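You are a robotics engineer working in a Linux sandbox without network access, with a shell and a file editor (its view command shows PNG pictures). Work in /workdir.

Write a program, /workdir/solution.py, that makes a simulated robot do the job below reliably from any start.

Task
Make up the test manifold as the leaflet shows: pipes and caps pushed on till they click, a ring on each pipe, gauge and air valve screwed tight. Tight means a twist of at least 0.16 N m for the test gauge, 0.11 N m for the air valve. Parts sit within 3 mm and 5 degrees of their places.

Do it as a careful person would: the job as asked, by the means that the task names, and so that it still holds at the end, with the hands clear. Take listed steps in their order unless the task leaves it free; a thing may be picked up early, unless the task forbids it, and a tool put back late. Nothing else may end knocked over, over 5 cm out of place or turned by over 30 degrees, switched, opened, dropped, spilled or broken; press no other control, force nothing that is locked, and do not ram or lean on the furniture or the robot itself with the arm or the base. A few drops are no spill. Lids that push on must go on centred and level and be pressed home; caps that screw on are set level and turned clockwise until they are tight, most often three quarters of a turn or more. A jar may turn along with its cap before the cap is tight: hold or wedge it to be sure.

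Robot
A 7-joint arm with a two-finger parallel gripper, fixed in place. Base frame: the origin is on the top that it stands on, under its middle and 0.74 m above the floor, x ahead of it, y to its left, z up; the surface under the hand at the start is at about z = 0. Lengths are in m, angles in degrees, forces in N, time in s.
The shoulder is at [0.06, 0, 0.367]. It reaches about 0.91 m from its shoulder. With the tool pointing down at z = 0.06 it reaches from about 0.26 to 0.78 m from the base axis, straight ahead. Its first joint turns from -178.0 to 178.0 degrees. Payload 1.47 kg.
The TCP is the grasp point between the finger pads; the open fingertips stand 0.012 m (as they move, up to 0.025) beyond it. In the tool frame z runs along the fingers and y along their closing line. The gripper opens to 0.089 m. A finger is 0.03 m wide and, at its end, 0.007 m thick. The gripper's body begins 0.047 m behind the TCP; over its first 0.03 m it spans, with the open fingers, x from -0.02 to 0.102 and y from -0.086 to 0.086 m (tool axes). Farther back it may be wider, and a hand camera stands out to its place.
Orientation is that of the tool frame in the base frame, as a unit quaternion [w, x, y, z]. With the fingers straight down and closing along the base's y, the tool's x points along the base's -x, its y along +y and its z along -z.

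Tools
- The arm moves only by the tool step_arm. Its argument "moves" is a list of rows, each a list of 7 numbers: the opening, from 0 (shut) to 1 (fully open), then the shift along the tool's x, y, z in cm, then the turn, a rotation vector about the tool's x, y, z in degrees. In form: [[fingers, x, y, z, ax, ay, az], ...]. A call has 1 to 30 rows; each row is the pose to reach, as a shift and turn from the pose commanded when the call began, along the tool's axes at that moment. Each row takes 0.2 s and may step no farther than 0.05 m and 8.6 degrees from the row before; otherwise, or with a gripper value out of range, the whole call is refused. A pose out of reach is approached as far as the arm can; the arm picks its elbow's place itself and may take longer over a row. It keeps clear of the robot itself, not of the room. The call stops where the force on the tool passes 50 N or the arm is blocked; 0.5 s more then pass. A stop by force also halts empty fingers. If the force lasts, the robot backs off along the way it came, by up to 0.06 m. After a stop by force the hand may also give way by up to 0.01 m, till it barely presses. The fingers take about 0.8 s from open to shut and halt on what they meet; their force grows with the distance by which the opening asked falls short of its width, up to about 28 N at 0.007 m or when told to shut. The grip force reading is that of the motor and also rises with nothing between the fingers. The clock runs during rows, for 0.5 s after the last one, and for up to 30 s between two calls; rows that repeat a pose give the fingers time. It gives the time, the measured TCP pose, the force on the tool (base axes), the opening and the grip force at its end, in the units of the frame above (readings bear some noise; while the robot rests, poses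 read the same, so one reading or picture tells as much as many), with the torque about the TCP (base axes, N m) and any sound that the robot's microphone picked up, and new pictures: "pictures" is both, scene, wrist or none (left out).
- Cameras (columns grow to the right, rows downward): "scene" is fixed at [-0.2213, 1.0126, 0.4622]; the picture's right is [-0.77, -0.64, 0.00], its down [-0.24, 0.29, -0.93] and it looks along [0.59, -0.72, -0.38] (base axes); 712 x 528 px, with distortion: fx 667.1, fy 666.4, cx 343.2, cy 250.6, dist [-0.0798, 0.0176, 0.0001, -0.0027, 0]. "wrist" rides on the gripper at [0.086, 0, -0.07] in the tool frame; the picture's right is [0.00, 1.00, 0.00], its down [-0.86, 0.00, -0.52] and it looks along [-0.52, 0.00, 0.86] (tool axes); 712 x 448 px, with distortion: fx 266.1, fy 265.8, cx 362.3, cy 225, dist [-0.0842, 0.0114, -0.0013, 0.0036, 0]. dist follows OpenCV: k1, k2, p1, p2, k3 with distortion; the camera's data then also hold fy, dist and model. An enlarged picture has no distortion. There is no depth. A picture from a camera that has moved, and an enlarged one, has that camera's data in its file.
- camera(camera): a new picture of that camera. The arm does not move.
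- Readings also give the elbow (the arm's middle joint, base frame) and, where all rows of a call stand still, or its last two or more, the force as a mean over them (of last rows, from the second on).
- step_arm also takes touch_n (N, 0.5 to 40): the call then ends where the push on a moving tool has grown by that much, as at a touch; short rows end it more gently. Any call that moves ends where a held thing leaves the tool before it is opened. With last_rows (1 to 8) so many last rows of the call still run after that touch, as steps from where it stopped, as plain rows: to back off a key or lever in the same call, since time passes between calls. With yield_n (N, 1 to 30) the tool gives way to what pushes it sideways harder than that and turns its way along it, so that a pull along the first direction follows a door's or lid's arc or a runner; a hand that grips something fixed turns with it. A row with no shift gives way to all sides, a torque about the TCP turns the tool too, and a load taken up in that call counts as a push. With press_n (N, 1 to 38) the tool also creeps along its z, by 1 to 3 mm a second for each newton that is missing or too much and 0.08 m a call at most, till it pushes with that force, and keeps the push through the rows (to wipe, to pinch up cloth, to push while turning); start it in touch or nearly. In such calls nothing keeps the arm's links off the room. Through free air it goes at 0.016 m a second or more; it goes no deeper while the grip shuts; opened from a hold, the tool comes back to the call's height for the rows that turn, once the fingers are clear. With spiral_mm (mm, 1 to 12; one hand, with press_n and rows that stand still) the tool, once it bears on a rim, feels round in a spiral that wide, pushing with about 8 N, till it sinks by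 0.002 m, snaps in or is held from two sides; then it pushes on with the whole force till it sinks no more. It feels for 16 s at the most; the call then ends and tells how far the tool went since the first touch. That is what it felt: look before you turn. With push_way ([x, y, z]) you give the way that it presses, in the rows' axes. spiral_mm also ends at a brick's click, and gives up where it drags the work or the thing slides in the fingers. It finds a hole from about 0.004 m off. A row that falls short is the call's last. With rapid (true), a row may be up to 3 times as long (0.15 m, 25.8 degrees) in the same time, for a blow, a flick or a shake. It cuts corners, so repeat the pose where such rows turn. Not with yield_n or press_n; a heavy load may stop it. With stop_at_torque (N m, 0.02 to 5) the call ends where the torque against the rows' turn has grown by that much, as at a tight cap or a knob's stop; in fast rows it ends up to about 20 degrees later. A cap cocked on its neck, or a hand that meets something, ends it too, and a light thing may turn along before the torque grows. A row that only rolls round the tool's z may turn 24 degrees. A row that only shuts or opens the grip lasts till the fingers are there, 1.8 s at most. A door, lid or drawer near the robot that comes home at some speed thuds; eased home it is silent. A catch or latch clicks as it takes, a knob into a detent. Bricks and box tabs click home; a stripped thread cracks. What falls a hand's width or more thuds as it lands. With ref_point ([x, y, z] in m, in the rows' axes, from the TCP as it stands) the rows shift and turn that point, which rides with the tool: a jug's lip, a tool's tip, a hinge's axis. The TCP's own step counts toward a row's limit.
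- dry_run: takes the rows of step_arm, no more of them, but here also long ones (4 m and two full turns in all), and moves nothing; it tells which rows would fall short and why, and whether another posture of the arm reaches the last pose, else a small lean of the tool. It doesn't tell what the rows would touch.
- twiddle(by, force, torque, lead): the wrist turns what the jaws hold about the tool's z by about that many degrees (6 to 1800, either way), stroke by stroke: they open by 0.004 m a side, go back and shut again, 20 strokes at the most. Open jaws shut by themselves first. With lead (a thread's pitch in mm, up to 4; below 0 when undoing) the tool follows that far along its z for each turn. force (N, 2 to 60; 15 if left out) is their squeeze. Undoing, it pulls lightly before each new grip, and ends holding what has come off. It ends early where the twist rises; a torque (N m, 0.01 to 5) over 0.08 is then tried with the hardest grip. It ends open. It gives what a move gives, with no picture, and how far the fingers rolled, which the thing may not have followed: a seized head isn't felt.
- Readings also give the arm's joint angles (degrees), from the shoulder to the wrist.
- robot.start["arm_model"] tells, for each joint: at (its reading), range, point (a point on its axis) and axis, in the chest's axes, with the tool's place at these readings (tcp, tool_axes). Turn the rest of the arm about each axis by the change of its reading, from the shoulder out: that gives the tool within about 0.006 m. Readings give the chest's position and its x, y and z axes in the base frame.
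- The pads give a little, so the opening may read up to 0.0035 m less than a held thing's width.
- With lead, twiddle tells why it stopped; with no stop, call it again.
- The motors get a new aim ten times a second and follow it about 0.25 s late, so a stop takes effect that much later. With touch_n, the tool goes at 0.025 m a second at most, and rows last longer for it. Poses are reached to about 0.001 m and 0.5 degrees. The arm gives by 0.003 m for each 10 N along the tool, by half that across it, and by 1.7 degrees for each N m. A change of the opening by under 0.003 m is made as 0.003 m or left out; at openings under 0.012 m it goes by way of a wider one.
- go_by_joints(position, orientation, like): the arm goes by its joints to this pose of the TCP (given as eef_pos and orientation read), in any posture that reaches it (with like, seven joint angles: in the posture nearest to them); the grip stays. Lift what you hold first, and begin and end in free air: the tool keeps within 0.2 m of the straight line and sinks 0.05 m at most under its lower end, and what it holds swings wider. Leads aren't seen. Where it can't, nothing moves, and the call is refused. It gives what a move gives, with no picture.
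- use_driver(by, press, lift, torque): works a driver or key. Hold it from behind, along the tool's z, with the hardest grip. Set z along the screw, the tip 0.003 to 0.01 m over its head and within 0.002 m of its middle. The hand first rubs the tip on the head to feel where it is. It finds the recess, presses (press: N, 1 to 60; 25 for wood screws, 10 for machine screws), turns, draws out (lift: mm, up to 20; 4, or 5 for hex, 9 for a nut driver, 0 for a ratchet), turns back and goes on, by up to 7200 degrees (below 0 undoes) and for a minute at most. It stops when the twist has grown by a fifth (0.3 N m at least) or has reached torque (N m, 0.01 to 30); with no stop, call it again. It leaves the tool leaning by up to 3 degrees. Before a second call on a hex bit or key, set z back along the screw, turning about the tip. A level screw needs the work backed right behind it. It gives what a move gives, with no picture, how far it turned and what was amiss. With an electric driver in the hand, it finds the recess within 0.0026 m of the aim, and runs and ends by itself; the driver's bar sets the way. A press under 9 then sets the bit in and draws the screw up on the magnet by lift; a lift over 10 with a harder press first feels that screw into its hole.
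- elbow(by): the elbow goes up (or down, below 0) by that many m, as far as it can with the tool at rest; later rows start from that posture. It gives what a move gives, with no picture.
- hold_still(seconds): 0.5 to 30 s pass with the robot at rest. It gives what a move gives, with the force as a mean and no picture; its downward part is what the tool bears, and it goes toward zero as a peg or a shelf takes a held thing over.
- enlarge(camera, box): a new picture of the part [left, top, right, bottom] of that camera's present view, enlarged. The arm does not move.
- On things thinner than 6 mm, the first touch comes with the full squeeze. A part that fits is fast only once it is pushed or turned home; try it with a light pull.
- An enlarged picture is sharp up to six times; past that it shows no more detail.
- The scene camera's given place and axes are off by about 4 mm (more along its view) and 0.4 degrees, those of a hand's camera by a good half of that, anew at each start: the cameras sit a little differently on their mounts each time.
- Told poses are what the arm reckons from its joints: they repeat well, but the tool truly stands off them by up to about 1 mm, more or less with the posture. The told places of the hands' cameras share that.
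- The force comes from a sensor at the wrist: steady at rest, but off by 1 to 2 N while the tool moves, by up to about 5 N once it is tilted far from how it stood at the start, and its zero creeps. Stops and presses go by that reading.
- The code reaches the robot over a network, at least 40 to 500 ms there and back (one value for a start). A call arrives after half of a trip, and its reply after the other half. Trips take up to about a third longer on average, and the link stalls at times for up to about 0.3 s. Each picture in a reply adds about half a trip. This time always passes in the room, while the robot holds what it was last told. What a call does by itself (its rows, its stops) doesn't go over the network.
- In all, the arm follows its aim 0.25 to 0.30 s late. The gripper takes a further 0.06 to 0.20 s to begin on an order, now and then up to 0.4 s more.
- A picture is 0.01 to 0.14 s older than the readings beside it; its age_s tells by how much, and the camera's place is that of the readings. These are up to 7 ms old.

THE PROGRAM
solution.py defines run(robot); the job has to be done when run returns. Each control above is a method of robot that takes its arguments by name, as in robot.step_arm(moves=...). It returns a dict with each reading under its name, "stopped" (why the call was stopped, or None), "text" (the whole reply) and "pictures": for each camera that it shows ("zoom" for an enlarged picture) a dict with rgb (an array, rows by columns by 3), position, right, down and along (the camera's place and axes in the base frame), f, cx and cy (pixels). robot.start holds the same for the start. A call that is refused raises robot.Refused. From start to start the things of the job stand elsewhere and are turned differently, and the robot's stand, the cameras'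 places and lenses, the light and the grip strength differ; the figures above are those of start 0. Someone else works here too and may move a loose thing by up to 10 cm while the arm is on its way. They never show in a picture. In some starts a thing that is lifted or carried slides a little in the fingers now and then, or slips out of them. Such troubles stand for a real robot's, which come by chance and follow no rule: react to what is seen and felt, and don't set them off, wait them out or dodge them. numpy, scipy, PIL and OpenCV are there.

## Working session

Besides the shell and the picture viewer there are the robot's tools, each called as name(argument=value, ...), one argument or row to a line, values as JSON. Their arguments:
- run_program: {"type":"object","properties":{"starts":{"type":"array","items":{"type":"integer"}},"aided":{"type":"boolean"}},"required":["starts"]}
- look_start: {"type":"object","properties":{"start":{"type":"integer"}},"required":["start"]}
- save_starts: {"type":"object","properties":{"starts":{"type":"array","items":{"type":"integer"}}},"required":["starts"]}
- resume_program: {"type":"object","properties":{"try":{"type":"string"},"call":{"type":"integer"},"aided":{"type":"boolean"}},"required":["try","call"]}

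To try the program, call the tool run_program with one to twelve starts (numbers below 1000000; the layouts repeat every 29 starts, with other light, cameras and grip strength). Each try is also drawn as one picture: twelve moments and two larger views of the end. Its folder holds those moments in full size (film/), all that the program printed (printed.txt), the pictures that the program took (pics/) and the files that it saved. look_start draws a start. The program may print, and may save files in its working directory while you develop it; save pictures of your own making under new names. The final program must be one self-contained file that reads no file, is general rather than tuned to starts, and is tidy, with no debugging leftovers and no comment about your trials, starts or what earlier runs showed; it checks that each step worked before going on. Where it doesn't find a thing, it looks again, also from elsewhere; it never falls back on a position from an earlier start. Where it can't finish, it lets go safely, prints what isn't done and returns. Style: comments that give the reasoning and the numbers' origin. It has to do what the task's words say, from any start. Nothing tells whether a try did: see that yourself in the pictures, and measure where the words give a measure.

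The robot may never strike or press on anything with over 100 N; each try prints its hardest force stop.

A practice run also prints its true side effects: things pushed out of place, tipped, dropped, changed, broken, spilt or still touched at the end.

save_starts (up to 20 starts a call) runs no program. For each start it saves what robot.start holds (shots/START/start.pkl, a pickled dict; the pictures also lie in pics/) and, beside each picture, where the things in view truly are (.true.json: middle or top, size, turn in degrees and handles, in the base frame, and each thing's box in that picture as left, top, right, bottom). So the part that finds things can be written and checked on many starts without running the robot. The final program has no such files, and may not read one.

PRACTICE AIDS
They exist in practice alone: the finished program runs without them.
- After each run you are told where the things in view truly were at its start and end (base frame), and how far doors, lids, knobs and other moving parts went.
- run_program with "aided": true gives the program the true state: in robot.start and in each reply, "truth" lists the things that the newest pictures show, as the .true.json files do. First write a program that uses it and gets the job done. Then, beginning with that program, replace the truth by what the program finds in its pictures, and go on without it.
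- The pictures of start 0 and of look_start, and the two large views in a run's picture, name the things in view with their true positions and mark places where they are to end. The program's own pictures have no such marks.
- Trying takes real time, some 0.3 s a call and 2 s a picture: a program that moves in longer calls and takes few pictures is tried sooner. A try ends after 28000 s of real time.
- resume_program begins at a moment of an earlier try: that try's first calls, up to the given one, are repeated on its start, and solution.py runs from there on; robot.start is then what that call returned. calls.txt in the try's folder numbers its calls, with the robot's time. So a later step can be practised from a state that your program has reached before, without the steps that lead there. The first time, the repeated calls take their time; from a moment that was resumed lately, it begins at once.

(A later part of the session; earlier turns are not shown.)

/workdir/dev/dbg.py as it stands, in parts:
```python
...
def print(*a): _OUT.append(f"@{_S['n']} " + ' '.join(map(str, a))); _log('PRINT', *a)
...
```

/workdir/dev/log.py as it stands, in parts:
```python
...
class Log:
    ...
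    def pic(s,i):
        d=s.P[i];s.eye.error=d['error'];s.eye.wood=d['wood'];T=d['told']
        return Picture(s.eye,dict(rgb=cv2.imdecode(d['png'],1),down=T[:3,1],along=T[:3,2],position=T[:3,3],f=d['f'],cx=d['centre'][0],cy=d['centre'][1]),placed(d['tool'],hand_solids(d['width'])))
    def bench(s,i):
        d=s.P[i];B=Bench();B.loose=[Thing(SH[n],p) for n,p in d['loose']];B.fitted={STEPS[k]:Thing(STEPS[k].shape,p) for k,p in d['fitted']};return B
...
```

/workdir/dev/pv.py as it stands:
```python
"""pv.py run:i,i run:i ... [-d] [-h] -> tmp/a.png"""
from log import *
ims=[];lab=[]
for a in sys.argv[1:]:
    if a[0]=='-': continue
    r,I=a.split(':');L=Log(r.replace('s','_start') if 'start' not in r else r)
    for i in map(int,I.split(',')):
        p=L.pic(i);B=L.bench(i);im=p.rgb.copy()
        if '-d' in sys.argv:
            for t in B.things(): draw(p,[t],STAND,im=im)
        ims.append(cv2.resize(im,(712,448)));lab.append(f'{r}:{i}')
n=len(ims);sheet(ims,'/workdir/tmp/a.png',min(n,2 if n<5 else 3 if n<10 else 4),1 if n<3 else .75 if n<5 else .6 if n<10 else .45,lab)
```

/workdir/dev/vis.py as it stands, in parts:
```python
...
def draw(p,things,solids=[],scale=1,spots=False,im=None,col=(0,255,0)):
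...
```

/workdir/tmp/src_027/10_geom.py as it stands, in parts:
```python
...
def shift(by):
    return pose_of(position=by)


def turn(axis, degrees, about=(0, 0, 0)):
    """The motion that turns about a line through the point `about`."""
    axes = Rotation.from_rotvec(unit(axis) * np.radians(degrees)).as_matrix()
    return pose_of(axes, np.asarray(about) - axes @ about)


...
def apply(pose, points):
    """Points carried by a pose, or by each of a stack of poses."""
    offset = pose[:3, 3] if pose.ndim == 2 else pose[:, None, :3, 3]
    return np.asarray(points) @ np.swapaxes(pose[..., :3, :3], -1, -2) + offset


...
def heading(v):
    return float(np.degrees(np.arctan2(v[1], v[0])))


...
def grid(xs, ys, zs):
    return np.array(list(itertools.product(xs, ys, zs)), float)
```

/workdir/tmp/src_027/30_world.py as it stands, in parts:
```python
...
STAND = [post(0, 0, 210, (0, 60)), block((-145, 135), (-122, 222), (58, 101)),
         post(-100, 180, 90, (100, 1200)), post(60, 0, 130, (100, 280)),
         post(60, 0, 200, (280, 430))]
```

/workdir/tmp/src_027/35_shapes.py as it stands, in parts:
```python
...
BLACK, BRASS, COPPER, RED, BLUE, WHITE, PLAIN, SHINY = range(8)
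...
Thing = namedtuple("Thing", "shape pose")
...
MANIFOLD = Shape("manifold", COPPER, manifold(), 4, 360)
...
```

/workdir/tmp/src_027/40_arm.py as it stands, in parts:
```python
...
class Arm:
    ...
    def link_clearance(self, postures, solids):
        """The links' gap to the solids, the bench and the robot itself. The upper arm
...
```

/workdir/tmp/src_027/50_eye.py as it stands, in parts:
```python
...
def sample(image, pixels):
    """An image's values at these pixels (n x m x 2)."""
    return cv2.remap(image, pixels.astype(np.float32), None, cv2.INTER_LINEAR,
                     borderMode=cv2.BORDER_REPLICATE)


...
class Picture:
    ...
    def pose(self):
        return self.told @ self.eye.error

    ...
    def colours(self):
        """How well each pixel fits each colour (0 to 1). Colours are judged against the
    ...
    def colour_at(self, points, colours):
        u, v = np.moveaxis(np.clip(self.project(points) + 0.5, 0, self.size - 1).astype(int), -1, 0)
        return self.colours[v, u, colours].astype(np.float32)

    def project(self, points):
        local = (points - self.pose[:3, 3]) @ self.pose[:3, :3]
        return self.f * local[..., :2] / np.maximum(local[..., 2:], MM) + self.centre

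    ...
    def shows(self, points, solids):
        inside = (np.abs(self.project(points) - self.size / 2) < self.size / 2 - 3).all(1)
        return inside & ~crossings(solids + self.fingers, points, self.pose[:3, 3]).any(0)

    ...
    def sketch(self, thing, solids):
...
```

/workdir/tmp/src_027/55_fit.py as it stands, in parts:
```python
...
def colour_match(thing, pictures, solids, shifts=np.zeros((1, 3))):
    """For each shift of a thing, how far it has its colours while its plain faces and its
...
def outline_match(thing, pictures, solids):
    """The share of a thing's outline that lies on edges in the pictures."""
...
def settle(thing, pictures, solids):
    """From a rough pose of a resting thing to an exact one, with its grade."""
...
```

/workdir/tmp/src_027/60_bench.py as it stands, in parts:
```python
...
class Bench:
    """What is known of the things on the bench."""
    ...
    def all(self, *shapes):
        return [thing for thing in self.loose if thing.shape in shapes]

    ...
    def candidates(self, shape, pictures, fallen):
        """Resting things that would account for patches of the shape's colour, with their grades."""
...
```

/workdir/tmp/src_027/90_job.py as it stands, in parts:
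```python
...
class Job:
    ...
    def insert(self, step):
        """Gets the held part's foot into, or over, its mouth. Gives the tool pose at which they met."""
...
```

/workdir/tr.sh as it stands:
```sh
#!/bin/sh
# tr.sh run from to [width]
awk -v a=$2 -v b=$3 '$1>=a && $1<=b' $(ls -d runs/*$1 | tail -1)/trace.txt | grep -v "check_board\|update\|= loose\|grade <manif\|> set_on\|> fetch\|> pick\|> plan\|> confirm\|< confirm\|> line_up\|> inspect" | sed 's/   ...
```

run_program(
  starts=[79,81,85,86,64,66,68,69,76,77,65,74],
  aided=true,
)

```text
start 79: the program ran to its end; ended at 60 s after 26 calls; force stops 0; side effects: none; picture: runs/027_start79/film.png
truly, at the start (base frame, m): black crimp ring middle [0.09, 0.57, 0.004], turned -46.0 degrees; black crimp ring middle [0.178, 0.663, 0.004], turned 119.0 degrees; black crimp ring middle [0.193, 0.325, 0.004], turned 35.0 degrees; black crimp ring middle [0.458, 0.412, 0.004], turned -163.0 degrees; blue pipe stub middle [0.371, 0.665, 0.061], turned -98.0 degrees; blue pipe stub middle [0.424, 0.608, 0.061], turned -98.0 degrees; red pipe stub middle [0.364, 0.616, 0.061], turned -98.0 degrees; red pipe stub middle [0.43, 0.657, 0.061], turned -98.0 degrees; push-fit cap middle [0.096, 0.26, 0.014], turned 53.0 degrees; push-fit cap middle [0.376, -0.024, 0.014], turned 146.0 degrees; push-fit cap middle [0.166, 0.16, 0.014], turned 53.0 degrees; push-fit cap middle [0.229, 0.217, 0.014], turned -92.0 degrees; test gauge middle [0.358, 0.059, 0.012], turned -147.0 degrees; air valve middle [0.236, 0.096, 0.009], turned 91.0 degrees; manifold board middle [0.35, 0.37, 0.041], turned -90.0 degrees
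truly, at the end (base frame, m): black crimp ring middle [0.09, 0.57, 0.004], turned -46.0 degrees; black crimp ring middle [0.178, 0.663, 0.004], turned 119.0 degrees; black crimp ring middle [0.193, 0.325, 0.004], turned 35.0 degrees; blue pipe stub middle [0.371, 0.665, 0.061], turned -98.0 degrees; blue pipe stub middle [0.424, 0.608, 0.061], turned -98.0 degrees; red pipe stub middle [0.364, 0.616, 0.061], turned -98.0 degrees; red pipe stub middle [0.43, 0.657, 0.061], turned -98.0 degrees; push-fit cap middle [0.096, 0.26, 0.014], turned 53.0 degrees; push-fit cap middle [0.376, -0.024, 0.014], turned 146.0 degrees; push-fit cap middle [0.166, 0.16, 0.014], turned 53.0 degrees; push-fit cap middle [0.229, 0.217, 0.014], turned -92.0 degrees; test gauge middle [0.358, 0.059, 0.012], turned -147.0 degrees; air valve middle [0.236, 0.096, 0.009], turned 91.0 degrees
@20 Stopped: the manifold is not in sight. Not done: test gauge, air valve, red pipe, red pipe, blue pipe, blue pipe, ring, ring, ring, ring, cap, cap, cap, cap.
calls 20 pics 3 robot 60s cpu 35s real 163s

start 81: the program ran to its end; ended at 1538 s after 856 calls; force stops 0; side effects: none; picture: runs/027_start81/film.png
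truly, at the start (base frame, m): black crimp ring middle [0.193, 0.47, 0.004], turned -151.0 degrees; black crimp ring middle [0.493, 0.558, 0.004], turned -18.0 degrees; black crimp ring middle [0.175, 0.048, 0.004], turned -89.0 degrees; black crimp ring middle [0.481, 0.178, 0.004], turned -57.0 degrees; blue pipe stub middle [0.303, 0.432, 0.061], turned -91.0 degrees; blue pipe stub middle [0.362, 0.381, 0.061], turned -91.0 degrees; red pipe stub middle [0.302, 0.382, 0.061], turned -91.0 degrees; red pipe stub middle [0.363, 0.431, 0.061], turned -91.0 degrees; push-fit cap middle [0.124, 0.25, 0.014], turned -102.0 degrees; push-fit cap middle [0.294, -0.036, 0.014], turned -53.0 degrees; push-fit cap middle [0.233, 0.168, 0.014], turned 179.0 degrees; push-fit cap middle [0.476, 0.082, 0.014], turned -156.0 degrees; test gauge middle [0.472, 0.273, 0.012], turned -37.0 degrees; air valve middle [0.368, -0.213, 0.009], turned -57.0 degrees; peg block middle [0.333, 0.406, 0.017], turned -91.0 degrees
truly, at the end (base frame, m): black crimp ring middle [0.31, 0.101, 0.086], turned 148.0 degrees; black crimp ring middle [0.39, 0.146, 0.086], turned 27.0 degrees; black crimp ring middle [0.39, 0.056, 0.086], turned 124.0 degrees; black crimp ring middle [0.31, 0.191, 0.086], turned 20.0 degrees; blue pipe stub middle [0.31, 0.191, 0.125], turned 90.0 degrees; blue pipe stub middle [0.31, 0.101, 0.125], turned -165.0 degrees; red pipe stub middle [0.39, 0.146, 0.125], turned 90.0 degrees; red pipe stub middle [0.39, 0.056, 0.125], turned 90.0 degrees; push-fit cap middle [0.39, 0.056, 0.159], turned 167.0 degrees; push-fit cap middle [0.39, 0.146, 0.159], turned -97.0 degrees; push-fit cap middle [0.31, 0.101, 0.159], turned 89.0 degrees; push-fit cap middle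 [0.31, 0.191, 0.159], turned 175.0 degrees; test gauge middle [0.39, 0.236, 0.097], turned -89.0 degrees; air valve middle [0.31, 0.281, 0.083], turned 60.0 degrees; manifold board middle [0.35, 0.171, 0.041], turned -90.0 degrees; leaflet middle [0.644, 0.216, 0.133], turned -89.0 degrees
@178 test gauge: the test gauge does not go on
@853 The manifold is made up.
calls 853 pics 125 robot 1538s cpu 160s real 1725s

start 85: the program ran to its end; ended at 1535 s after 748 calls; force stops 0; side effects: none; picture: runs/027_start85/film.png
truly, at the start (base frame, m): black crimp ring middle [0.169, 0.529, 0.004], turned -152.0 degrees; black crimp ring middle [0.119, 0.522, 0.004], turned -107.0 degrees; black crimp ring middle [0.451, 0.49, 0.004], turned -81.0 degrees; black crimp ring middle [0.435, 0.274, 0.004], turned 131.0 degrees; blue pipe stub middle [0.328, 0.609, 0.061], turned -93.0 degrees; blue pipe stub middle [0.385, 0.557, 0.061], turned -93.0 degrees; red pipe stub middle [0.325, 0.559, 0.061], turned -93.0 degrees; red pipe stub middle [0.388, 0.606, 0.061], turned -93.0 degrees; push-fit cap middle [0.133, 0.263, 0.014], turned 125.0 degrees; push-fit cap middle [0.213, -0.043, 0.014], turned -101.0 degrees; push-fit cap middle [0.197, 0.077, 0.014], turned -25.0 degrees; test gauge middle [0.516, 0.017, 0.012], turned 99.0 degrees; air valve middle [0.288, 0.029, 0.009], turned 144.0 degrees; gauge block middle [0.37, 0.04, 0.01], turned -90.0 degrees; thread tape spool middle [0.6, -0.1, 0.008], turned -90.0 degrees; leaflet middle [0.589, 0.299, 0.133], turned -92.0 degrees
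truly, at the end (base frame, m): black crimp ring middle [0.26, 0.338, 0.086], turned -153.0 degrees; black crimp ring middle [0.341, 0.293, 0.086], turned -31.0 degrees; black crimp ring middle [0.34, 0.203, 0.086], turned -105.0 degrees; black crimp ring middle [0.26, 0.248, 0.086], turned -176.0 degrees; blue pipe stub middle [0.26, 0.338, 0.125], turned 90.0 degrees; blue pipe stub middle [0.26, 0.248, 0.125], turned 91.0 degrees; red pipe stub middle [0.34, 0.293, 0.125], turned 90.0 degrees; red pipe stub middle [0.34, 0.203, 0.125], turned 90.0 degrees; push-fit cap middle [0.26, 0.248, 0.159], turned -61.0 degrees; push-fit cap middle [0.34, 0.203, 0.159], turned 36.0 degrees; push-fit cap middle [0.34, 0.293, 0.159], turned -176.0 degrees; push-fit cap middle [0.26, 0.338, 0.159], turned -114.0 degrees; test gauge middle [0.34, 0.383, 0.097], turned -92.0 degrees; air valve middle [0.26, 0.428, 0.083], turned 36.0 degrees; manifold board middle [0.3, 0.318, 0.041], turned -90.0 degrees; leaflet middle [0.589, 0.299, 0.133], turned -92.0 degrees
@455 ring: the ring does not go on
@746 The manifold is made up.
calls 746 pics 118 robot 1534s cpu 174s real 1725s

start 86: the program ran to its end; ended at 2285 s after 1167 calls; force stops 0; side effects: header cap1 on the floor; picture: runs/027_start86/film.png
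truly, at the start (base frame, m): black crimp ring middle [0.486, 0.541, 0.004], turned 172.0 degrees; black crimp ring middle [0.456, 0.63, 0.004], turned 12.0 degrees; black crimp ring middle [0.159, 0.463, 0.004], turned -108.0 degrees; black crimp ring middle [0.238, 0.129, 0.004], turned -48.0 degrees; blue pipe stub middle [0.317, 0.521, 0.061], turned -64.0 degrees; blue pipe stub middle [0.393, 0.503, 0.061], turned -64.0 degrees; red pipe stub middle [0.339, 0.476, 0.061], turned -64.0 degrees; red pipe stub middle [0.371, 0.548, 0.061], turned -64.0 degrees; push-fit cap middle [0.13, 0.244, 0.014], turned 52.0 degrees; push-fit cap middle [0.473, 0.102, 0.014], turned -73.0 degrees; push-fit cap middle [0.191, -0.06, 0.014], turned -128.0 degrees; push-fit cap middle [0.237, 0.242, 0.014], turned -31.0 degrees; test gauge middle [0.201, 0.022, 0.012], turned 79.0 degrees; air valve middle [0.327, -0.052, 0.009], turned 23.0 degrees; manifold board middle [0.35, 0.22, 0.041], turned -90.0 degrees; peg block middle [0.355, 0.512, 0.017], turned -64.0 degrees
truly, at the end (base frame, m): black crimp ring middle [0.31, 0.15, 0.086], turned -139.0 degrees; black crimp ring middle [0.39, 0.105, 0.086], turned 125.0 degrees; black crimp ring middle [0.31, 0.24, 0.086], turned 175.0 degrees; black crimp ring middle [0.39, 0.195, 0.086], turned 16.0 degrees; blue pipe stub middle [0.31, 0.24, 0.125], turned 135.0 degrees; blue pipe stub middle [0.31, 0.15, 0.125], turned 90.0 degrees; red pipe stub middle [0.39, 0.196, 0.125], turned 90.0 degrees; red pipe stub middle [0.39, 0.106, 0.125], turned 73.0 degrees; push-fit cap middle [0.39, 0.196, 0.159], turned -148.0 degrees; push-fit cap middle [0.39, 0.106, 0.159], turned 142.0 degrees; push-fit cap middle [0.31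, 0.24, 0.159], turned -121.0 degrees; test gauge middle [0.39, 0.286, 0.097], turned -92.0 degrees; air valve middle [0.31, 0.33, 0.083], turned -56.0 degrees; thread tape spool middle [0.65, -0.2, 0.008], turned -90.0 degrees; gauge block middle [0.42, -0.06, 0.01], turned -90.0 degrees; leaflet middle [0.643, 0.209, 0.133], turned -91.0 degrees
@680 cap: the cap does not go on
@783 cap: the cap does not sit right
@827 cap: the cap does not sit right
@875 cap: the cap does not sit right
@949 cap: no cap is found that the hand can take
@1017 cap: no cap is found that the hand can take
@1083 cap: no cap is found that the hand can take
@1148 cap: no cap is found that the hand can take
@1166 Stopped: the cap could not be fitted. Not done: cap.
calls 1166 pics 248 robot 2285s cpu 197s real 2441s

start 64: the program ran to its end; ended at 1360 s after 694 calls; force stops 0; side effects: none; picture: runs/027_start64/film.png
truly, at the start (base frame, m): black crimp ring middle [0.294, 0.105, 0.004], turned -33.0 degrees; black crimp ring middle [0.375, 0.066, 0.004], turned 36.0 degrees; black crimp ring middle [0.446, 0.192, 0.004], turned -96.0 degrees; black crimp ring middle [0.467, 0.295, 0.004], turned 2.0 degrees; blue pipe stub middle [0.604, 0.221, 0.061], turned -151.0 degrees; blue pipe stub middle [0.589, 0.145, 0.061], turned -151.0 degrees; red pipe stub middle [0.56, 0.197, 0.061], turned -151.0 degrees; red pipe stub middle [0.633, 0.169, 0.061], turned -151.0 degrees; push-fit cap middle [0.198, -0.142, 0.014], turned -66.0 degrees; push-fit cap middle [0.42, -0.251, 0.014], turned -130.0 degrees; push-fit cap middle [0.455, -0.217, 0.014], turned 76.0 degrees; push-fit cap middle [0.267, -0.18, 0.014], turned 95.0 degrees; test gauge middle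 [0.208, -0.439, 0.012], turned 179.0 degrees; air valve middle [0.533, -0.18, 0.009], turned 165.0 degrees; manifold board middle [0.438, -0.057, 0.041], turned -135.0 degrees; leaflet middle [0.659, -0.255, 0.133], turned -135.0 degrees
truly, at the end (base frame, m): black crimp ring middle [0.424, -0.014, 0.086], turned -105.0 degrees; black crimp ring middle [0.45, -0.102, 0.086], turned -108.0 degrees; black crimp ring middle [0.386, -0.166, 0.086], turned 149.0 degrees; black crimp ring middle [0.36, -0.078, 0.086], turned 77.0 degrees; blue pipe stub middle [0.424, -0.014, 0.125], turned 45.0 degrees; blue pipe stub middle [0.361, -0.078, 0.125], turned 45.0 degrees; red pipe stub middle [0.449, -0.102, 0.125], turned 45.0 degrees; red pipe stub middle [0.386, -0.166, 0.125], turned 45.0 degrees; push-fit cap middle [0.424, -0.014, 0.159], turned 174.0 degrees; push-fit cap middle [0.449, -0.102, 0.159], turned 95.0 degrees; push-fit cap middle [0.361, -0.078, 0.159], turned -59.0 degrees; push-fit cap middle [0.386, -0.166, 0.159], turned 6.0 degrees; test gauge middle [0.513, -0.038, 0.097], turned -135.0 degrees; air valve middle [0.488, 0.05, 0.083], turned 47.0 degrees; manifold board middle [0.439, -0.056, 0.041], turned -135.0 degrees; leaflet middle [0.659, -0.255, 0.133], turned -135.0 degrees
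@685 The manifold is made up.
calls 685 pics 105 robot 1360s cpu 135s real 1499s

start 66: the program ran to its end; ended at 1486 s after 739 calls; force stops 0; side effects: none; picture: runs/027_start66/film.png
truly, at the start (base frame, m): black crimp ring middle [0.748, 0.254, 0.004], turned 82.0 degrees; black crimp ring middle [0.48, 0.207, 0.004], turned 46.0 degrees; black crimp ring middle [0.544, -0.043, 0.004], turned 170.0 degrees; black crimp ring middle [0.593, 0.26, 0.004], turned -50.0 degrees; blue pipe stub middle [0.642, 0.222, 0.061], turned -143.0 degrees; blue pipe stub middle [0.639, 0.144, 0.061], turned -143.0 degrees; red pipe stub middle [0.602, 0.191, 0.061], turned -143.0 degrees; red pipe stub middle [0.678, 0.174, 0.061], turned -143.0 degrees; push-fit cap middle [0.312, 0.177, 0.014], turned 177.0 degrees; push-fit cap middle [0.253, -0.088, 0.014], turned 66.0 degrees; push-fit cap middle [0.455, -0.162, 0.014], turned 54.0 degrees; push-fit cap middle [0.177, -0.108, 0.014], turned -34.0 degrees; test gauge middle [0.147, -0.232, 0.012], turned -17.0 degrees; air valve middle [0.498, -0.122, 0.009], turned -27.0 degrees; manifold board middle [0.438, 0.014, 0.041], turned -135.0 degrees; peg block middle [0.64, 0.183, 0.017], turned -143.0 degrees
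truly, at the end (base frame, m): black crimp ring middle [0.448, -0.031, 0.086], turned 13.0 degrees; black crimp ring middle [0.423, 0.057, 0.086], turned -165.0 degrees; black crimp ring middle [0.383, -0.095, 0.086], turned -79.0 degrees; black crimp ring middle [0.359, -0.006, 0.086], turned -99.0 degrees; blue pipe stub middle [0.423, 0.057, 0.125], turned 44.0 degrees; blue pipe stub middle [0.359, -0.006, 0.125], turned 43.0 degrees; red pipe stub middle [0.447, -0.032, 0.125], turned 45.0 degrees; red pipe stub middle [0.383, -0.095, 0.125], turned 61.0 degrees; push-fit cap middle [0.383, -0.095, 0.159], turned 42.0 degrees; push-fit cap middle [0.423, 0.057, 0.16], turned -70.0 degrees; push-fit cap middle [0.359, -0.006, 0.159], turned -109.0 degrees; push-fit cap middle [0.447, -0.032, 0.159], turned -172.0 degrees; test gauge middle [0.511, 0.031, 0.097], turned -135.0 degrees; air valve middle [0.488, 0.12, 0.083], turned -12.0 degrees; manifold board middle [0.437, 0.015, 0.041], turned -136.0 degrees; leaflet middle [0.647, -0.197, 0.133], turned -135.0 degrees
@587 cap: the part slipped out of the fingers
@663 cap: the hand was stopped on its way down to the cap
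@739 The manifold is made up.
calls 739 pics 120 robot 1486s cpu 118s real 1608s

start 68: the program ran to its end; ended at 1592 s after 723 calls; force stops 0; side effects: none; picture: runs/027_start68/film.png
truly, at the start (base frame, m): black crimp ring middle [0.226, 0.462, 0.004], turned 74.0 degrees; black crimp ring middle [0.238, 0.395, 0.004], turned -143.0 degrees; black crimp ring middle [0.154, 0.391, 0.004], turned 42.0 degrees; black crimp ring middle [0.196, 0.625, 0.004], turned -5.0 degrees; blue pipe stub middle [0.376, 0.592, 0.061], turned -94.0 degrees; blue pipe stub middle [0.432, 0.538, 0.061], turned -94.0 degrees; red pipe stub middle [0.372, 0.542, 0.061], turned -94.0 degrees; red pipe stub middle [0.436, 0.588, 0.061], turned -94.0 degrees; push-fit cap middle [0.228, 0.214, 0.014], turned -132.0 degrees; push-fit cap middle [0.502, 0.227, 0.014], turned -172.0 degrees; push-fit cap middle [0.24, 0.342, 0.014], turned -79.0 degrees; push-fit cap middle [0.18, 0.028, 0.014], turned 178.0 degrees; test gauge middle [0.304, 0.061, 0.012], turned -52.0 degrees; air valve middle [0.479, 0.299, 0.009], turned -170.0 degrees; gauge block middle [0.42, 0.04, 0.01], turned -90.0 degrees; manifold board middle [0.35, 0.32, 0.041], turned -90.0 degrees
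truly, at the end (base frame, m): black crimp ring middle [0.309, 0.339, 0.086], turned 78.0 degrees; black crimp ring middle [0.389, 0.293, 0.086], turned -154.0 degrees; black crimp ring middle [0.309, 0.249, 0.086], turned 8.0 degrees; black crimp ring middle [0.388, 0.204, 0.086], turned -87.0 degrees; blue pipe stub middle [0.309, 0.339, 0.125], turned 90.0 degrees; blue pipe stub middle [0.308, 0.249, 0.125], turned 90.0 degrees; red pipe stub middle [0.389, 0.293, 0.125], turned 90.0 degrees; red pipe stub middle [0.388, 0.203, 0.125], turned 90.0 degrees; push-fit cap middle [0.388, 0.203, 0.159], turned 138.0 degrees; push-fit cap middle [0.308, 0.249, 0.159], turned -75.0 degrees; push-fit cap middle [0.309, 0.339, 0.159], turned -169.0 degrees; push-fit cap middle [0.389, 0.293, 0.159], turned 89.0 degrees; test gauge middle [0.389, 0.383, 0.097], turned -88.0 degrees; air valve middle [0.309, 0.429, 0.083], turned 45.0 degrees; manifold board middle [0.349, 0.319, 0.041], turned -90.0 degrees; leaflet middle [0.639, 0.325, 0.133], turned -88.0 degrees
@592 cap: the part slipped out of the fingers
@722 The manifold is made up.
calls 722 pics 112 robot 1590s cpu 132s real 1748s

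start 69: the program ran to its end; ended at 1280 s after 661 calls; force stops 0; side effects: none; picture: runs/027_start69/film.png
truly, at the start (base frame, m): black crimp ring middle [0.468, 0.198, 0.004], turned 172.0 degrees; black crimp ring middle [0.375, 0.071, 0.004], turned -60.0 degrees; black crimp ring middle [0.417, 0.149, 0.004], turned 68.0 degrees; black crimp ring middle [0.59, 0.247, 0.004], turned 163.0 degrees; blue pipe stub middle [0.645, 0.173, 0.061], turned -104.0 degrees; blue pipe stub middle [0.691, 0.11, 0.061], turned -104.0 degrees; red pipe stub middle [0.633, 0.125, 0.061], turned -104.0 degrees; red pipe stub middle [0.703, 0.159, 0.061], turned -104.0 degrees; push-fit cap middle [0.517, -0.169, 0.014], turned -157.0 degrees; push-fit cap middle [0.467, -0.186, 0.014], turned -27.0 degrees; push-fit cap middle [0.285, -0.193, 0.014], turned -130.0 degrees; push-fit cap middle [0.096, -0.174, 0.014], turned 160.0 degrees; test gauge middle [0.175, -0.352, 0.012], turned -48.0 degrees; air valve middle [0.423, -0.246, 0.009], turned 104.0 degrees; leaflet middle [0.627, -0.283, 0.133], turned -134.0 degrees; manifold board middle [0.438, -0.057, 0.041], turned -135.0 degrees
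truly, at the end (base frame, m): black crimp ring middle [0.425, -0.013, 0.086], turned -145.0 degrees; black crimp ring middle [0.362, -0.077, 0.086], turned -15.0 degrees; black crimp ring middle [0.45, -0.102, 0.086], turned 72.0 degrees; black crimp ring middle [0.386, -0.166, 0.086], turned 17.0 degrees; blue pipe stub middle [0.425, -0.014, 0.125], turned 45.0 degrees; blue pipe stub middle [0.361, -0.077, 0.125], turned 45.0 degrees; red pipe stub middle [0.45, -0.102, 0.125], turned 45.0 degrees; red pipe stub middle [0.386, -0.166, 0.125], turned 45.0 degrees; push-fit cap middle [0.425, -0.014, 0.159], turned 66.0 degrees; push-fit cap middle [0.361, -0.077, 0.159], turned -163.0 degrees; push-fit cap middle [0.45, -0.102, 0.159], turned 93.0 degrees; push-fit cap middle [0.386, -0.166, 0.159], turned 26.0 degrees; test gauge middle [0.513, -0.038, 0.097], turned -135.0 degrees; air valve middle [0.489, 0.05, 0.083], turned -29.0 degrees; manifold board middle [0.439, -0.056, 0.041], turned -135.0 degrees; leaflet middle [0.627, -0.283, 0.133], turned -134.0 degrees
@661 The manifold is made up.
calls 661 pics 103 robot 1280s cpu 187s real 1591s

start 76: the program ran to its end; ended at 1914 s after 1117 calls; force stops 0; side effects: none; picture: runs/027_start76/film.png
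truly, at the start (base frame, m): black crimp ring middle [0.478, 0.533, 0.004], turned 101.0 degrees; black crimp ring middle [0.158, 0.232, 0.004], turned 165.0 degrees; black crimp ring middle [0.189, 0.608, 0.004], turned -107.0 degrees; black crimp ring middle [0.132, 0.371, 0.004], turned 88.0 degrees; blue pipe stub middle [0.334, 0.545, 0.061], turned -104.0 degrees; blue pipe stub middle [0.38, 0.482, 0.061], turned -104.0 degrees; red pipe stub middle [0.322, 0.497, 0.061], turned -104.0 degrees; red pipe stub middle [0.392, 0.531, 0.061], turned -104.0 degrees; push-fit cap middle [0.432, 0.258, 0.014], turned 34.0 degrees; push-fit cap middle [0.318, -0.159, 0.014], turned 129.0 degrees; push-fit cap middle [0.245, -0.061, 0.014], turned -97.0 degrees; push-fit cap middle [0.259, -0.18, 0.014], turned 127.0 degrees; test gauge middle [0.467, -0.037, 0.012], turned -32.0 degrees; air valve middle [0.392, -0.12, 0.009], turned 85.0 degrees; manifold board middle [0.3, 0.22, 0.041], turned -90.0 degrees; peg block middle [0.357, 0.514, 0.017], turned -104.0 degrees
truly, at the end (base frame, m): black crimp ring middle [0.263, 0.15, 0.086], turned -85.0 degrees; black crimp ring middle [0.264, 0.24, 0.086], turned -151.0 degrees; black crimp ring middle [0.342, 0.105, 0.086], turned -134.0 degrees; black crimp ring middle [0.343, 0.194, 0.086], turned 62.0 degrees; blue pipe stub middle [0.264, 0.24, 0.125], turned 104.0 degrees; blue pipe stub middle [0.263, 0.15, 0.125], turned -76.0 degrees; red pipe stub middle [0.343, 0.194, 0.125], turned 90.0 degrees; red pipe stub middle [0.342, 0.104, 0.125], turned -151.0 degrees; push-fit cap middle [0.264, 0.24, 0.159], turned -55.0 degrees; push-fit cap middle [0.263, 0.15, 0.159], turned -37.0 degrees; push-fit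 cap middle [0.343, 0.194, 0.159], turned -178.0 degrees; push-fit cap middle [0.342, 0.104, 0.159], turned 141.0 degrees; test gauge middle [0.344, 0.284, 0.097], turned -92.0 degrees; air valve middle [0.265, 0.33, 0.083], turned 77.0 degrees; manifold board middle [0.303, 0.22, 0.041], turned -91.0 degrees; leaflet middle [0.579, 0.233, 0.133], turned -91.0 degrees
@204 test gauge: the test gauge does not go on
@414 test gauge: the test gauge does not go on
@1112 The manifold is made up.
calls 1112 pics 144 robot 1914s cpu 187s real 2034s

start 77: the program ran to its end; ended at 1517 s after 703 calls; force stops 0; side effects: none; picture: runs/027_start77/film.png
truly, at the start (base frame, m): black crimp ring middle [0.352, 0.245, 0.004], turned -158.0 degrees; black crimp ring middle [0.302, 0.107, 0.004], turned -8.0 degrees; black crimp ring middle [0.259, -0.168, 0.004], turned 167.0 degrees; black crimp ring middle [0.333, -0.126, 0.004], turned 108.0 degrees; blue pipe stub middle [0.393, 0.177, 0.061], turned -57.0 degrees; blue pipe stub middle [0.47, 0.168, 0.061], turned -57.0 degrees; red pipe stub middle [0.42, 0.135, 0.061], turned -57.0 degrees; red pipe stub middle [0.443, 0.21, 0.061], turned -57.0 degrees; push-fit cap middle [0.484, -0.194, 0.014], turned 130.0 degrees; push-fit cap middle [0.766, -0.072, 0.014], turned 140.0 degrees; push-fit cap middle [0.654, -0.382, 0.014], turned 73.0 degrees; push-fit cap middle [0.677, -0.294, 0.014], turned -19.0 degrees; test gauge middle [0.685, -0.009, 0.012], turned 51.0 degrees; air valve middle [0.727, -0.347, 0.009], turned -8.0 degrees; manifold board middle [0.552, -0.057, 0.041], turned -45.0 degrees
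truly, at the end (base frame, m): black crimp ring middle [0.508, -0.071, 0.086], turned 168.0 degrees; black crimp ring middle [0.66, -0.109, 0.086], turned 118.0 degrees; black crimp ring middle [0.572, -0.134, 0.086], turned 38.0 degrees; black crimp ring middle [0.597, -0.046, 0.086], turned 132.0 degrees; blue pipe stub middle [0.508, -0.071, 0.125], turned 135.0 degrees; blue pipe stub middle [0.572, -0.134, 0.125], turned 135.0 degrees; red pipe stub middle [0.596, -0.046, 0.125], turned 134.0 degrees; red pipe stub middle [0.66, -0.109, 0.125], turned 135.0 degrees; push-fit cap middle [0.508, -0.071, 0.159], turned 145.0 degrees; push-fit cap middle [0.596, -0.046, 0.159], turned 96.0 degrees; push-fit cap middle [0.66, -0.109, 0.159], turned 28.0 degrees; push-fit cap middle [0.572, -0.134, 0.159], turned -63.0 degrees; test gauge middle [0.533, 0.018, 0.097], turned -44.0 degrees; air valve middle [0.444, -0.008, 0.083], turned 53.0 degrees; manifold board middle [0.551, -0.057, 0.041], turned -45.0 degrees; gauge block middle [0.799, -0.205, 0.01], turned -45.0 degrees
@703 The manifold is made up.
calls 703 pics 107 robot 1516s cpu 183s real 1756s

start 65: the program ran to its end; ended at 1988 s after 926 calls; force stops 0; side effects: none; picture: runs/027_start65/film.png
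truly, at the start (base frame, m): black crimp ring middle [0.421, 0.443, 0.004], turned -47.0 degrees; black crimp ring middle [0.369, 0.694, 0.004], turned 28.0 degrees; black crimp ring middle [0.091, 0.559, 0.004], turned 2.0 degrees; black crimp ring middle [0.114, 0.459, 0.004], turned 90.0 degrees; blue pipe stub middle [0.235, 0.6, 0.061], turned -103.0 degrees; blue pipe stub middle [0.283, 0.537, 0.061], turned -103.0 degrees; red pipe stub middle [0.224, 0.551, 0.061], turned -103.0 degrees; red pipe stub middle [0.294, 0.586, 0.061], turned -103.0 degrees; push-fit cap middle [0.176, 0.028, 0.014], turned -56.0 degrees; push-fit cap middle [0.345, -0.069, 0.014], turned 15.0 degrees; push-fit cap middle [0.186, 0.267, 0.014], turned -9.0 degrees; push-fit cap middle [0.451, 0.046, 0.014], turned 35.0 degrees; test gauge middle [0.327, 0.094, 0.039], turned -89.0 degrees; air valve middle [0.295, -0.034, 0.009], turned 167.0 degrees; manifold board middle [0.3, 0.32, 0.041], turned -90.0 degrees; leaflet middle [0.575, 0.331, 0.133], turned -89.0 degrees
truly, at the end (base frame, m): black crimp ring middle [0.26, 0.341, 0.086], turned -148.0 degrees; black crimp ring middle [0.34, 0.206, 0.086], turned 12.0 degrees; black crimp ring middle [0.26, 0.251, 0.086], turned -16.0 degrees; black crimp ring middle [0.34, 0.296, 0.086], turned 15.0 degrees; blue pipe stub middle [0.26, 0.341, 0.125], turned 90.0 degrees; blue pipe stub middle [0.26, 0.251, 0.125], turned 90.0 degrees; red pipe stub middle [0.34, 0.296, 0.125], turned 90.0 degrees; red pipe stub middle [0.34, 0.206, 0.125], turned 90.0 degrees; push-fit cap middle [0.34, 0.296, 0.159], turned -147.0 degrees; push-fit cap middle [0.26, 0.251, 0.159], turned -49.0 degrees; push-fit cap middle [0.26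, 0.341, 0.159], turned -99.0 degrees; push-fit cap middle [0.34, 0.206, 0.159], turned -54.0 degrees; test gauge middle [0.34, 0.386, 0.097], turned -89.0 degrees; air valve middle [0.26, 0.431, 0.083], turned 166.0 degrees; manifold board middle [0.3, 0.321, 0.041], turned -90.0 degrees; leaflet middle [0.575, 0.331, 0.133], turned -89.0 degrees
@49 test gauge: the part slipped out of the fingers
@613 ring: the ring does not go on
@780 cap: the part slipped out of the fingers
@855 cap: the hand was stopped on its way down to the cap
@924 The manifold is made up.
calls 924 pics 146 robot 1987s cpu 280s real 2103s

start 74: the program ran to its end; ended at 1448 s after 692 calls; force stops 0; side effects: none; picture: runs/027_start74/film.png
truly, at the start (base frame, m): black crimp ring middle [0.223, 0.371, 0.004], turned 149.0 degrees; black crimp ring middle [0.139, 0.34, 0.004], turned -29.0 degrees; black crimp ring middle [0.306, 0.43, 0.004], turned 32.0 degrees; black crimp ring middle [0.495, 0.272, 0.004], turned -176.0 degrees; blue pipe stub middle [0.394, 0.514, 0.061], turned -111.0 degrees; blue pipe stub middle [0.432, 0.446, 0.061], turned -111.0 degrees; red pipe stub middle [0.376, 0.468, 0.061], turned -111.0 degrees; red pipe stub middle [0.45, 0.492, 0.061], turned -111.0 degrees; push-fit cap middle [0.154, 0.265, 0.014], turned -102.0 degrees; push-fit cap middle [0.236, 0.287, 0.014], turned -57.0 degrees; push-fit cap middle [0.467, 0.067, 0.014], turned 95.0 degrees; push-fit cap middle [0.424, -0.12, 0.014], turned -148.0 degrees; test gauge middle [0.296, -0.154, 0.039], turned 152.0 degrees; leaflet middle [0.629, 0.17, 0.133], turned -90.0 degrees; manifold board middle [0.35, 0.17, 0.041], turned -90.0 degrees; gauge block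 middle [0.341, -0.149, 0.01], turned -81.0 degrees
truly, at the end (base frame, m): black crimp ring middle [0.309, 0.096, 0.086], turned 103.0 degrees; black crimp ring middle [0.388, 0.141, 0.086], turned 121.0 degrees; black crimp ring middle [0.309, 0.186, 0.086], turned -58.0 degrees; black crimp ring middle [0.388, 0.051, 0.086], turned -117.0 degrees; blue pipe stub middle [0.309, 0.186, 0.125], turned 90.0 degrees; blue pipe stub middle [0.309, 0.096, 0.125], turned -165.0 degrees; red pipe stub middle [0.389, 0.141, 0.125], turned 90.0 degrees; red pipe stub middle [0.389, 0.051, 0.125], turned 90.0 degrees; push-fit cap middle [0.309, 0.096, 0.159], turned 171.0 degrees; push-fit cap middle [0.309, 0.186, 0.159], turned -123.0 degrees; push-fit cap middle [0.389, 0.141, 0.159], turned 5.0 degrees; push-fit cap middle [0.389, 0.051, 0.159], turned 171.0 degrees; test gauge middle [0.389, 0.231, 0.097], turned -89.0 degrees; air valve middle [0.309, 0.276, 0.083], turned -23.0 degrees; manifold board middle [0.349, 0.166, 0.041], turned -90.0 degrees; leaflet middle [0.629, 0.17, 0.133], turned -90.0 degrees
@585 cap: the fingers did not close on the cap
@692 The manifold is made up.
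calls 692 pics 110 robot 1448s cpu 136s real 1657s
```

```bash
cd /workdir; export OMP_NUM_THREADS=1 OPENBLAS_NUM_THREADS=1; ./tr.sh 027_start79 0 30 130 | grep -v "> sees_board"; cd dev; timeout 200 python pv.py 027s79:0,1,2
```

```text
0 > explore
1 . 2r [ 1. -1.59 0. ] [ 77.2 400.3 360.3] F [-0.8 0.4 -0.3] Tz 0.0 w 88.8 
1 > find_board
1 > look [ 81.5 499.6 0. ] 0.500 0.560
2 . J[85 6 3 86 0 85 0] [ 82.3 514.8 476.7] F [-0.1 -0.1 0.1] Tz 0.0 w 88.8 
3 . 2r [ 1. -0.01 0. ] [ 82. 514.6 476.8] F [-0.1 0. 0. ] Tz 0.0 w 88.8 
4 . pic 0 [113, 0, 615, 316]
4 < sees_board False
4 > look [-278. 368.5 0. ] 0.500 0.560
5 . J[ 86 -31 -14 78 -10 109 21] [223.5 228. 733. ] F [ 0.1 -0.4 0.2] Tz 0.02 w 88.8 
6 . J[ 66 -39 -64 70 5 128 10] OTHERPOSTURE [ 331.1 -130.7 647.6] F [ 0.1 0.4 -0.4] Tz 0.01 w 88.8 
7 . J[ 92 -50 -6 92 -14 126 14] [148.8 95.9 672.7] F [-0.2 0.1 -0.1] Tz 0.0 w 88.8 
7 REFUSED go_by_joints it found no way there; nothing moved
8 . J[120 -53 22 102 -28 131 27] [ 27.1 71.4 660.7] F [-0.2 -0.1 0. ] Tz 0.0 w 88.8 
8 REFUSED go_by_joints it found no way there; nothing moved
9 . J[174 -34 24 102 -37 153 65] OTHERPOSTURE [-13. 28.6 652.6] F [-0.1 0.2 0.1] Tz -0.02 w 88.8 
10 . J[170 -27 42 107 -40 155 64] OTHERPOSTURE [-42.8 -21.2 638.1] F [ 0. -0.3 0.3] Tz 0.01 w 88.8 
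11 . J[ 68 -30 66 105 12 79 60] [-311.2 265.2 463.9] F [ 0.1 -0.3 -0.6] Tz 0.01 w 88.8 
12 . 2r [1. 0. 0.] [-311.1 264.9 464. ] F [ 0.3 -0.2 -0.1] Tz 0.02 w 88.8 
13 . pic 1 [88, 0, 640, 347]
13 < sees_board False
13 > look [428.4 338.1 0. ] 0.500 0.560
13 ! look there is no clear way for the arm
13 < sees_board False
13 > look [-439.5 21.6 0. ] 0.500 0.560
13 REFUSED go_by_joints it found no way there; nothing moved
14 . J[100 -12 58 96 3 82 32] [-392.4 147.1 505.5] F [-0.8 0.1 -0.4] Tz -0.01 w 88.8 
14 REFUSED go_by_joints it found no way there; nothing moved
15 . J[113 -2 56 91 -1 84 18] [-424.6 87.3 502.1] F [ 0.3 0. -0.1] Tz 0.01 w 88.8 
15 REFUSED go_by_joints it found no way there; nothing moved
16 . J[116 4 60 89 -5 85 12] [-439.6 56.2 493.1] F [ 0.1 -0.1 0. ] Tz 0.01 w 88.8 
16 REFUSED go_by_joints it found no way there; nothing moved
17 . 12r [ 1. 1.64 -12.59] [-446. 41.5 486.5] F [ 0.1 -0.5 0.1] Tz 0.01 w 88.8 STOP  8: the arm was blocked (arm near the robot's 
17 ! look a move ended early:  8: the arm was blocked (arm near the robot's body); the commanded pose is now the measured one
17 < sees_board False
17 > look [559.5 -21.4 0. ] 0.500 0.560
17 ! look there is no clear way for the arm
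17 < sees_board False
17 > look [-308.4 -337.9 0. ] 0.500 0.560
18 . J[104 -15 108 86 15 87 -10] [-319.7 -347.9 477.9] F [ 0. -0.3 -0.4] Tz 0.0 w 88.8 
19 . 2r [ 1. -0. -0.] [-318.9 -348.7 476.5] F [-0.6 -0.2 0.2] Tz 0.0 w 88.8 
20 . pic 2 [118, 0, 615, 313]
20 < sees_board False
20 > look [ 398. -368.3 0. ] 0.500 0.560
20 ! look there is no clear way for the arm
20 < sees_board False
20 ! find_board the manifold is not in sight
20 ! explore the manifold is not in sight
20 PRINT Stopped: the manifold is not in sight. Not done: test gauge, air valve, red pipe, red pipe, blue pipe, blue pipe, ring, r
```

View /workdir/tmp/a.png

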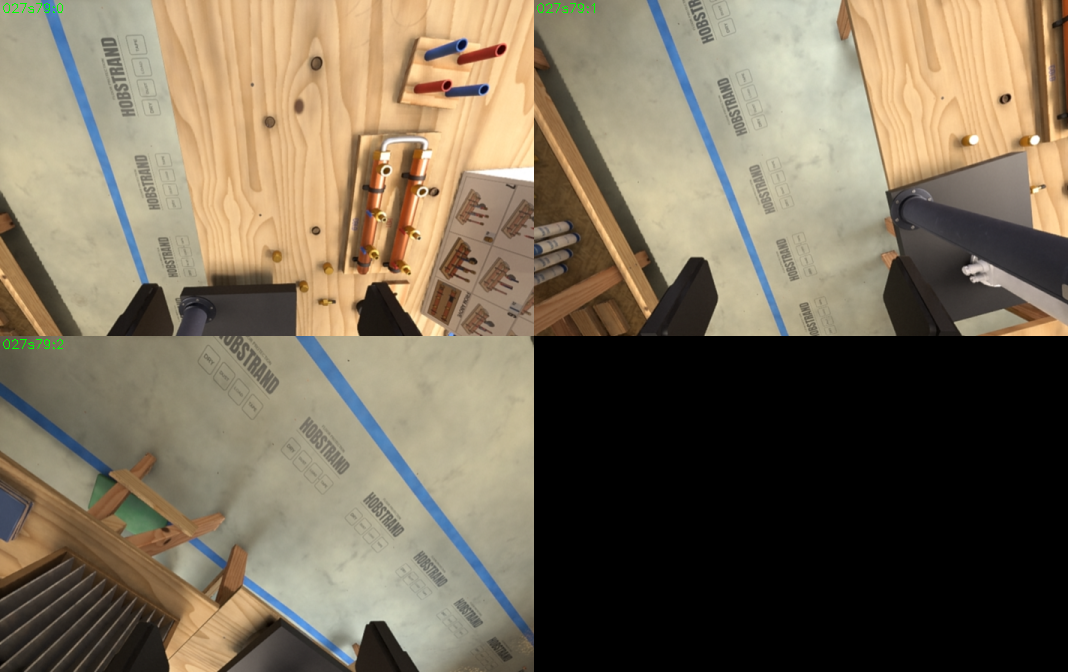

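```bash
cd /workdir && export OMP_NUM_THREADS=1 OPENBLAS_NUM_THREADS=1; cat > tmp/r20.py <<'E'
import sys; sys.path.insert(0,'/workdir/dev')
from log import *
np.set_printoptions(suppress=True,linewidth=200,precision=2)
for d in sorted(glob.glob('/workdir/runs/02[1367]_*/log.pkl'))+sorted(glob.glob('/workdir/runs/01[68]_*/log.pkl')):
    L=Log(d.split('/')[-2]);p=L.pic(0);w0=np.exp(p.eye.wood)-10;wl=np.exp(L.P[-1]['wood'])-10
    pts=grid(np.linspace(.15,.55,15),np.linspace(-.5,.5,35),[0]);ok=p.shows(pts,STAND)
    w=np.median(sample(p.tones,p.project(pts)[None])[0][ok],axis=0)
    b=L.bench(len(L.P)-1).all(MANIFOLD)
    txt=''
    if 't79' in d:
        p.eye.wood=w;txt=[round(m,2) for m,_ in Bench().candidates(MANIFOLD,[p],False)]
    print(d.split('/')[-2],'start',(w0-wl).round(),'front',(np.exp(w)-10-wl).round(),ok.sum(),'here %.0f'%heading(L.P[0]['tool'][:3,3]-(.06,0,0)),b and 'board %.0f'%heading(b[0].pose[:3,3]-(.06,0,0)),txt)
A=L.arm
for q in ([116,4,60,89,-5,85,12],[113,-2,56,91,-1,84,18],[100,-12,58,96,3,82,32],[-88,-65,5,151,4,91,-6],[-84,-57,5,143,4,90,-6],[-122,-10,-50,118,-88,77,-67],[24,30,62,102,77,142,-86]):
    print(q,A.link_clearance(np.radians([q]),STAND[2:3])*1000)
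E
timeout 400 python tmp/r20.py
```

```text
021_start13 start [-12.  -9.  -6.] front [-11.  -9.  -6.] 470 here 18 board 43 
021_start14 start [14. 18. 14.] front [5. 4. 2.] 449 here -26 board -22 
021_start15 start [-7. -8. -7.] front [-8. -7. -5.] 455 here 25 board 14 
021_start17 start [-13. -12. -11.] front [-7. -2. -2.] 483 here -8 board -6 
023_start48 start [7. 7. 5.] front [3. 3. 4.] 489 here 7 board -7 
023_start49 start [-13. -12.  -8.] front [-24. -18. -13.] 340 here 54 board 53 
023_start50 start [-8. -1.  6.] front [-17. -15.  -9.] 198 here 100 board 52 
023_start51 start [-14. -10.  -5.] front [-14. -11.  -7.] 481 here 11 board 48 
023_start52 start [-11.  -9.  -6.] front [-23. -21. -14.] 330 here 56 board 28 
023_start53 start [-12.  -9.  -5.] front [-7. -5. -2.] 409 here -38 board -18 
023_start54 start [-6. -2.  0.] front [-5. -4. -2.] 410 here 38 board 49 
023_start55 start [-8. -7. -5.] front [7. 4. 4.] 486 here -1 board 2 
023_start56 start [-12. -11.  -7.] front [-27. -22. -17.] 371 here 46 board 58 
023_start57 start [-23. -19. -15.] front [-8. -9. -7.] 457 here 24 board 37 
026_start10 start [-9. -7. -4.] front [-9. -7. -4.] 441 here 30 board 48 
026_start6 start [-8. -7. -6.] front [-19. -14.  -9.] 467 here 19 board -8 
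026_start8 start [-2. -3. -3.] front [4. 1. 5.] 488 here -3 board 2 
027_start64 start [-20. -15. -10.] front [16. 13. 10.] 482 here -8 board -8 
027_start65 start [-3. -5. -4.] front [-22. -17. -11.] 348 here 51 board 53 
027_start66 start [-1.  0. -1.] front [-15.  -7.  -3.] 480 here 13 board 2 
027_start68 start [-17. -14.  -9.] front [ 0. -0. -0.] 464 here 20 board 48 
027_start69 start [-28. -20. -13.] front [7. 7. 6.] 463 here -22 board -8 
027_start74 start [-3. -3. -1.] front [-19. -16. -11.] 487 here 3 board 30 
027_start76 start [3. 2. 1.] front [-9. -7. -4.] 287 here 68 board 42 
027_start77 start [-16. -14.  -7.] front [-7. -7. -2.] 394 here -42 board -7 
027_start79 start [0. 0. 0.] front [-6. -7. -7.] 240 here 88 [] [np.float64(0.25), np.float64(0.26), np.float64(0.12), np.float64(0.25), np.float64(0.25), np.float64(0.25), np.float64(0.25), np.float64(0.25)]
027_start81 start [3. 3. 3.] front [-10.  -9.  -6.] 249 here 82 board 30 
027_start85 start [19. 13. 11.] front [-17. -16. -11.] 487 here 4 board 53 
027_start86 start [-5. -4. -4.] front [-18. -13.  -8.] 353 here 51 board 37 
016_start0 start [-31. -25. -14.] front [-23. -19. -13.] 479 here 10 board 48 
016_start1 start [-9. -9. -5.] front [-4. -5. -4.] 423 here -35 board -48 
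016_start16 start [1. 1. 0.] front [2. 2. 1.] 340 here 55 board 30 
016_start18 start [-5. -2. -1.] front [-7. -6. -3.] 469 here 19 board 42 
016_start2 start [-12.  -1.   7.] front [-8. -6. -3.] 473 here 17 board 55 
016_start3 start [0. 0. 1.] front [-16. -10.  -7.] 383 here 43 board 2 
016_start4 start [-5. -3. -2.] front [16. 11.  9.] 279 here -71 board -24 
016_start5 start [19. 14. 11.] front [-0.  0.  4.] 481 here 11 board -9 
016_start6 start [-15. -13.  -8.] front [-26. -19. -11.] 467 here 19 board -9 
016_start7 start [-0.  1. -0.] front [-37. -27. -19.] 218 here 93 board 53 
016_start8 start [-4. -4. -3.] front [2. 0. 4.] 488 here -3 board 2 
016_start9 start [-10.  -8.  -1.] front [-3. -5.  4.] 482 here 13 board -38 
018_start1 start [-8. -7. -3.] front [-4. -2. -1.] 421 here -35 board -48 
018_start10 start [-7. -4. -3.] front [-7. -4. -3.] 440 here 30 board 48 
018_start11 start [3. 1. 2.] front [-11.  -9.  -4.] 457 here 24 board -8 
018_start12 start [5. 9. 7.] front [ 3. 11. 10.] 474 here 16 board 44 
018_start16 start [-1. -0. -0.] front [0. 1. 1.] 337 here 55 board 30 
018_start3 start [-0.  1.  1.] front [-16. -10.  -8.] 380 here 43 board 2 
018_start5 start [21. 15. 11.] front [2. 2. 4.] 480 here 11 board -9 
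018_start9 start [-11.  -8.  -2.] front [-4. -5.  3.] 480 here 13 board -39 
[116, 4, 60, 89, -5, 85, 12] [46.25]
[113, -2, 56, 91, -1, 84, 18] [59.13]
[100, -12, 58, 96, 3, 82, 32] [70.]
[-88, -65, 5, 151, 4, 91, -6] [43.52]
[-84, -57, 5, 143, 4, 90, -6] [21.51]
[-122, -10, -50, 118, -88, 77, -67] [58.34]
[24, 30, 62, 102, 77, 142, -86] [70.]
```

```bash
cd /workdir && export OMP_NUM_THREADS=1 OPENBLAS_NUM_THREADS=1; cat > tmp/r21.py <<'E'
import sys; sys.path.insert(0,'/workdir/dev')
from log import *
np.set_printoptions(suppress=True,linewidth=200,precision=2)
L=Log('027_start79');p=L.pic(0);print(np.exp(p.eye.wood)-10)
C=Bench().candidates(MANIFOLD,[p],False)
T=Thing(MANIFOLD,shift((.35,.37,0))@turn(Z,-90));C.append(settle(T,[p],STAND))
for m,t in C: print(round(m,2),t.pose[:2,3]*1000,heading(t.pose[:3,0]),colour_match(t,[p],STAND),outline_match(t,[p],STAND))
t=C[-1][1];sk=p.sketch(t,STAND)
for c in np.unique(sk.colours): print(c,(sk.colours==c).sum(),p.colour_at(apply(t.pose,sk.spots[sk.colours==c])[None],c if c<PLAIN else COPPER).mean())
print('beside',p.colour_at(apply(t.pose,sk.beside)[None],sk.not_colours).mean())
im=p.rgb.copy();draw(p,[C[0][1]],STAND,im=im);h,w=im.shape[:2];s=np.s_[int(h*.35):int(h*.87),int(w*.6):int(w*.87)]
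col=(p.colours[...,[COPPER,BRASS,BLACK]].astype(np.float32)*255).astype(np.uint8)
cv2.imwrite('/workdir/tmp/a.png',cv2.resize(np.hstack([p.rgb[s],im[s],col[s]]),(1350,545))[...,::-1])
E
timeout 400 python tmp/r21.py
```

```text
[222. 179. 129.]
0.25 [342.7  374.56] -89.89301460945592 [0.65] 0.3894434719131063
0.25 [342.65 374.6 ] -89.88648984197033 [0.65] 0.3936680121114321
0.12 [341.15 371.18] 90.81549231830888 [0.31] 0.4030878595106703
0.25 [342.69 374.52] -89.89730518617945 [0.65] 0.3891372986690799
0.25 [342.66 374.54] -89.89846430350045 [0.65] 0.38999657995618126
0.25 [342.65 374.52] -89.90236121548311 [0.65] 0.3899644152783353
0.25 [342.67 374.52] -89.90143556596335 [0.65] 0.39012157697881195
0.25 [342.68 374.52] -89.89713236821521 [0.65] 0.38968378245734075
0.25 [342.68 374.53] -89.89648683959923 [0.65] 0.3898567653422264
0 74 0.6934435
1 181 0.45388338
2 448 0.74323136
3 24 0.52792615
4 23 0.531802
6 1079 0.045413047
beside 0.0010322437
```

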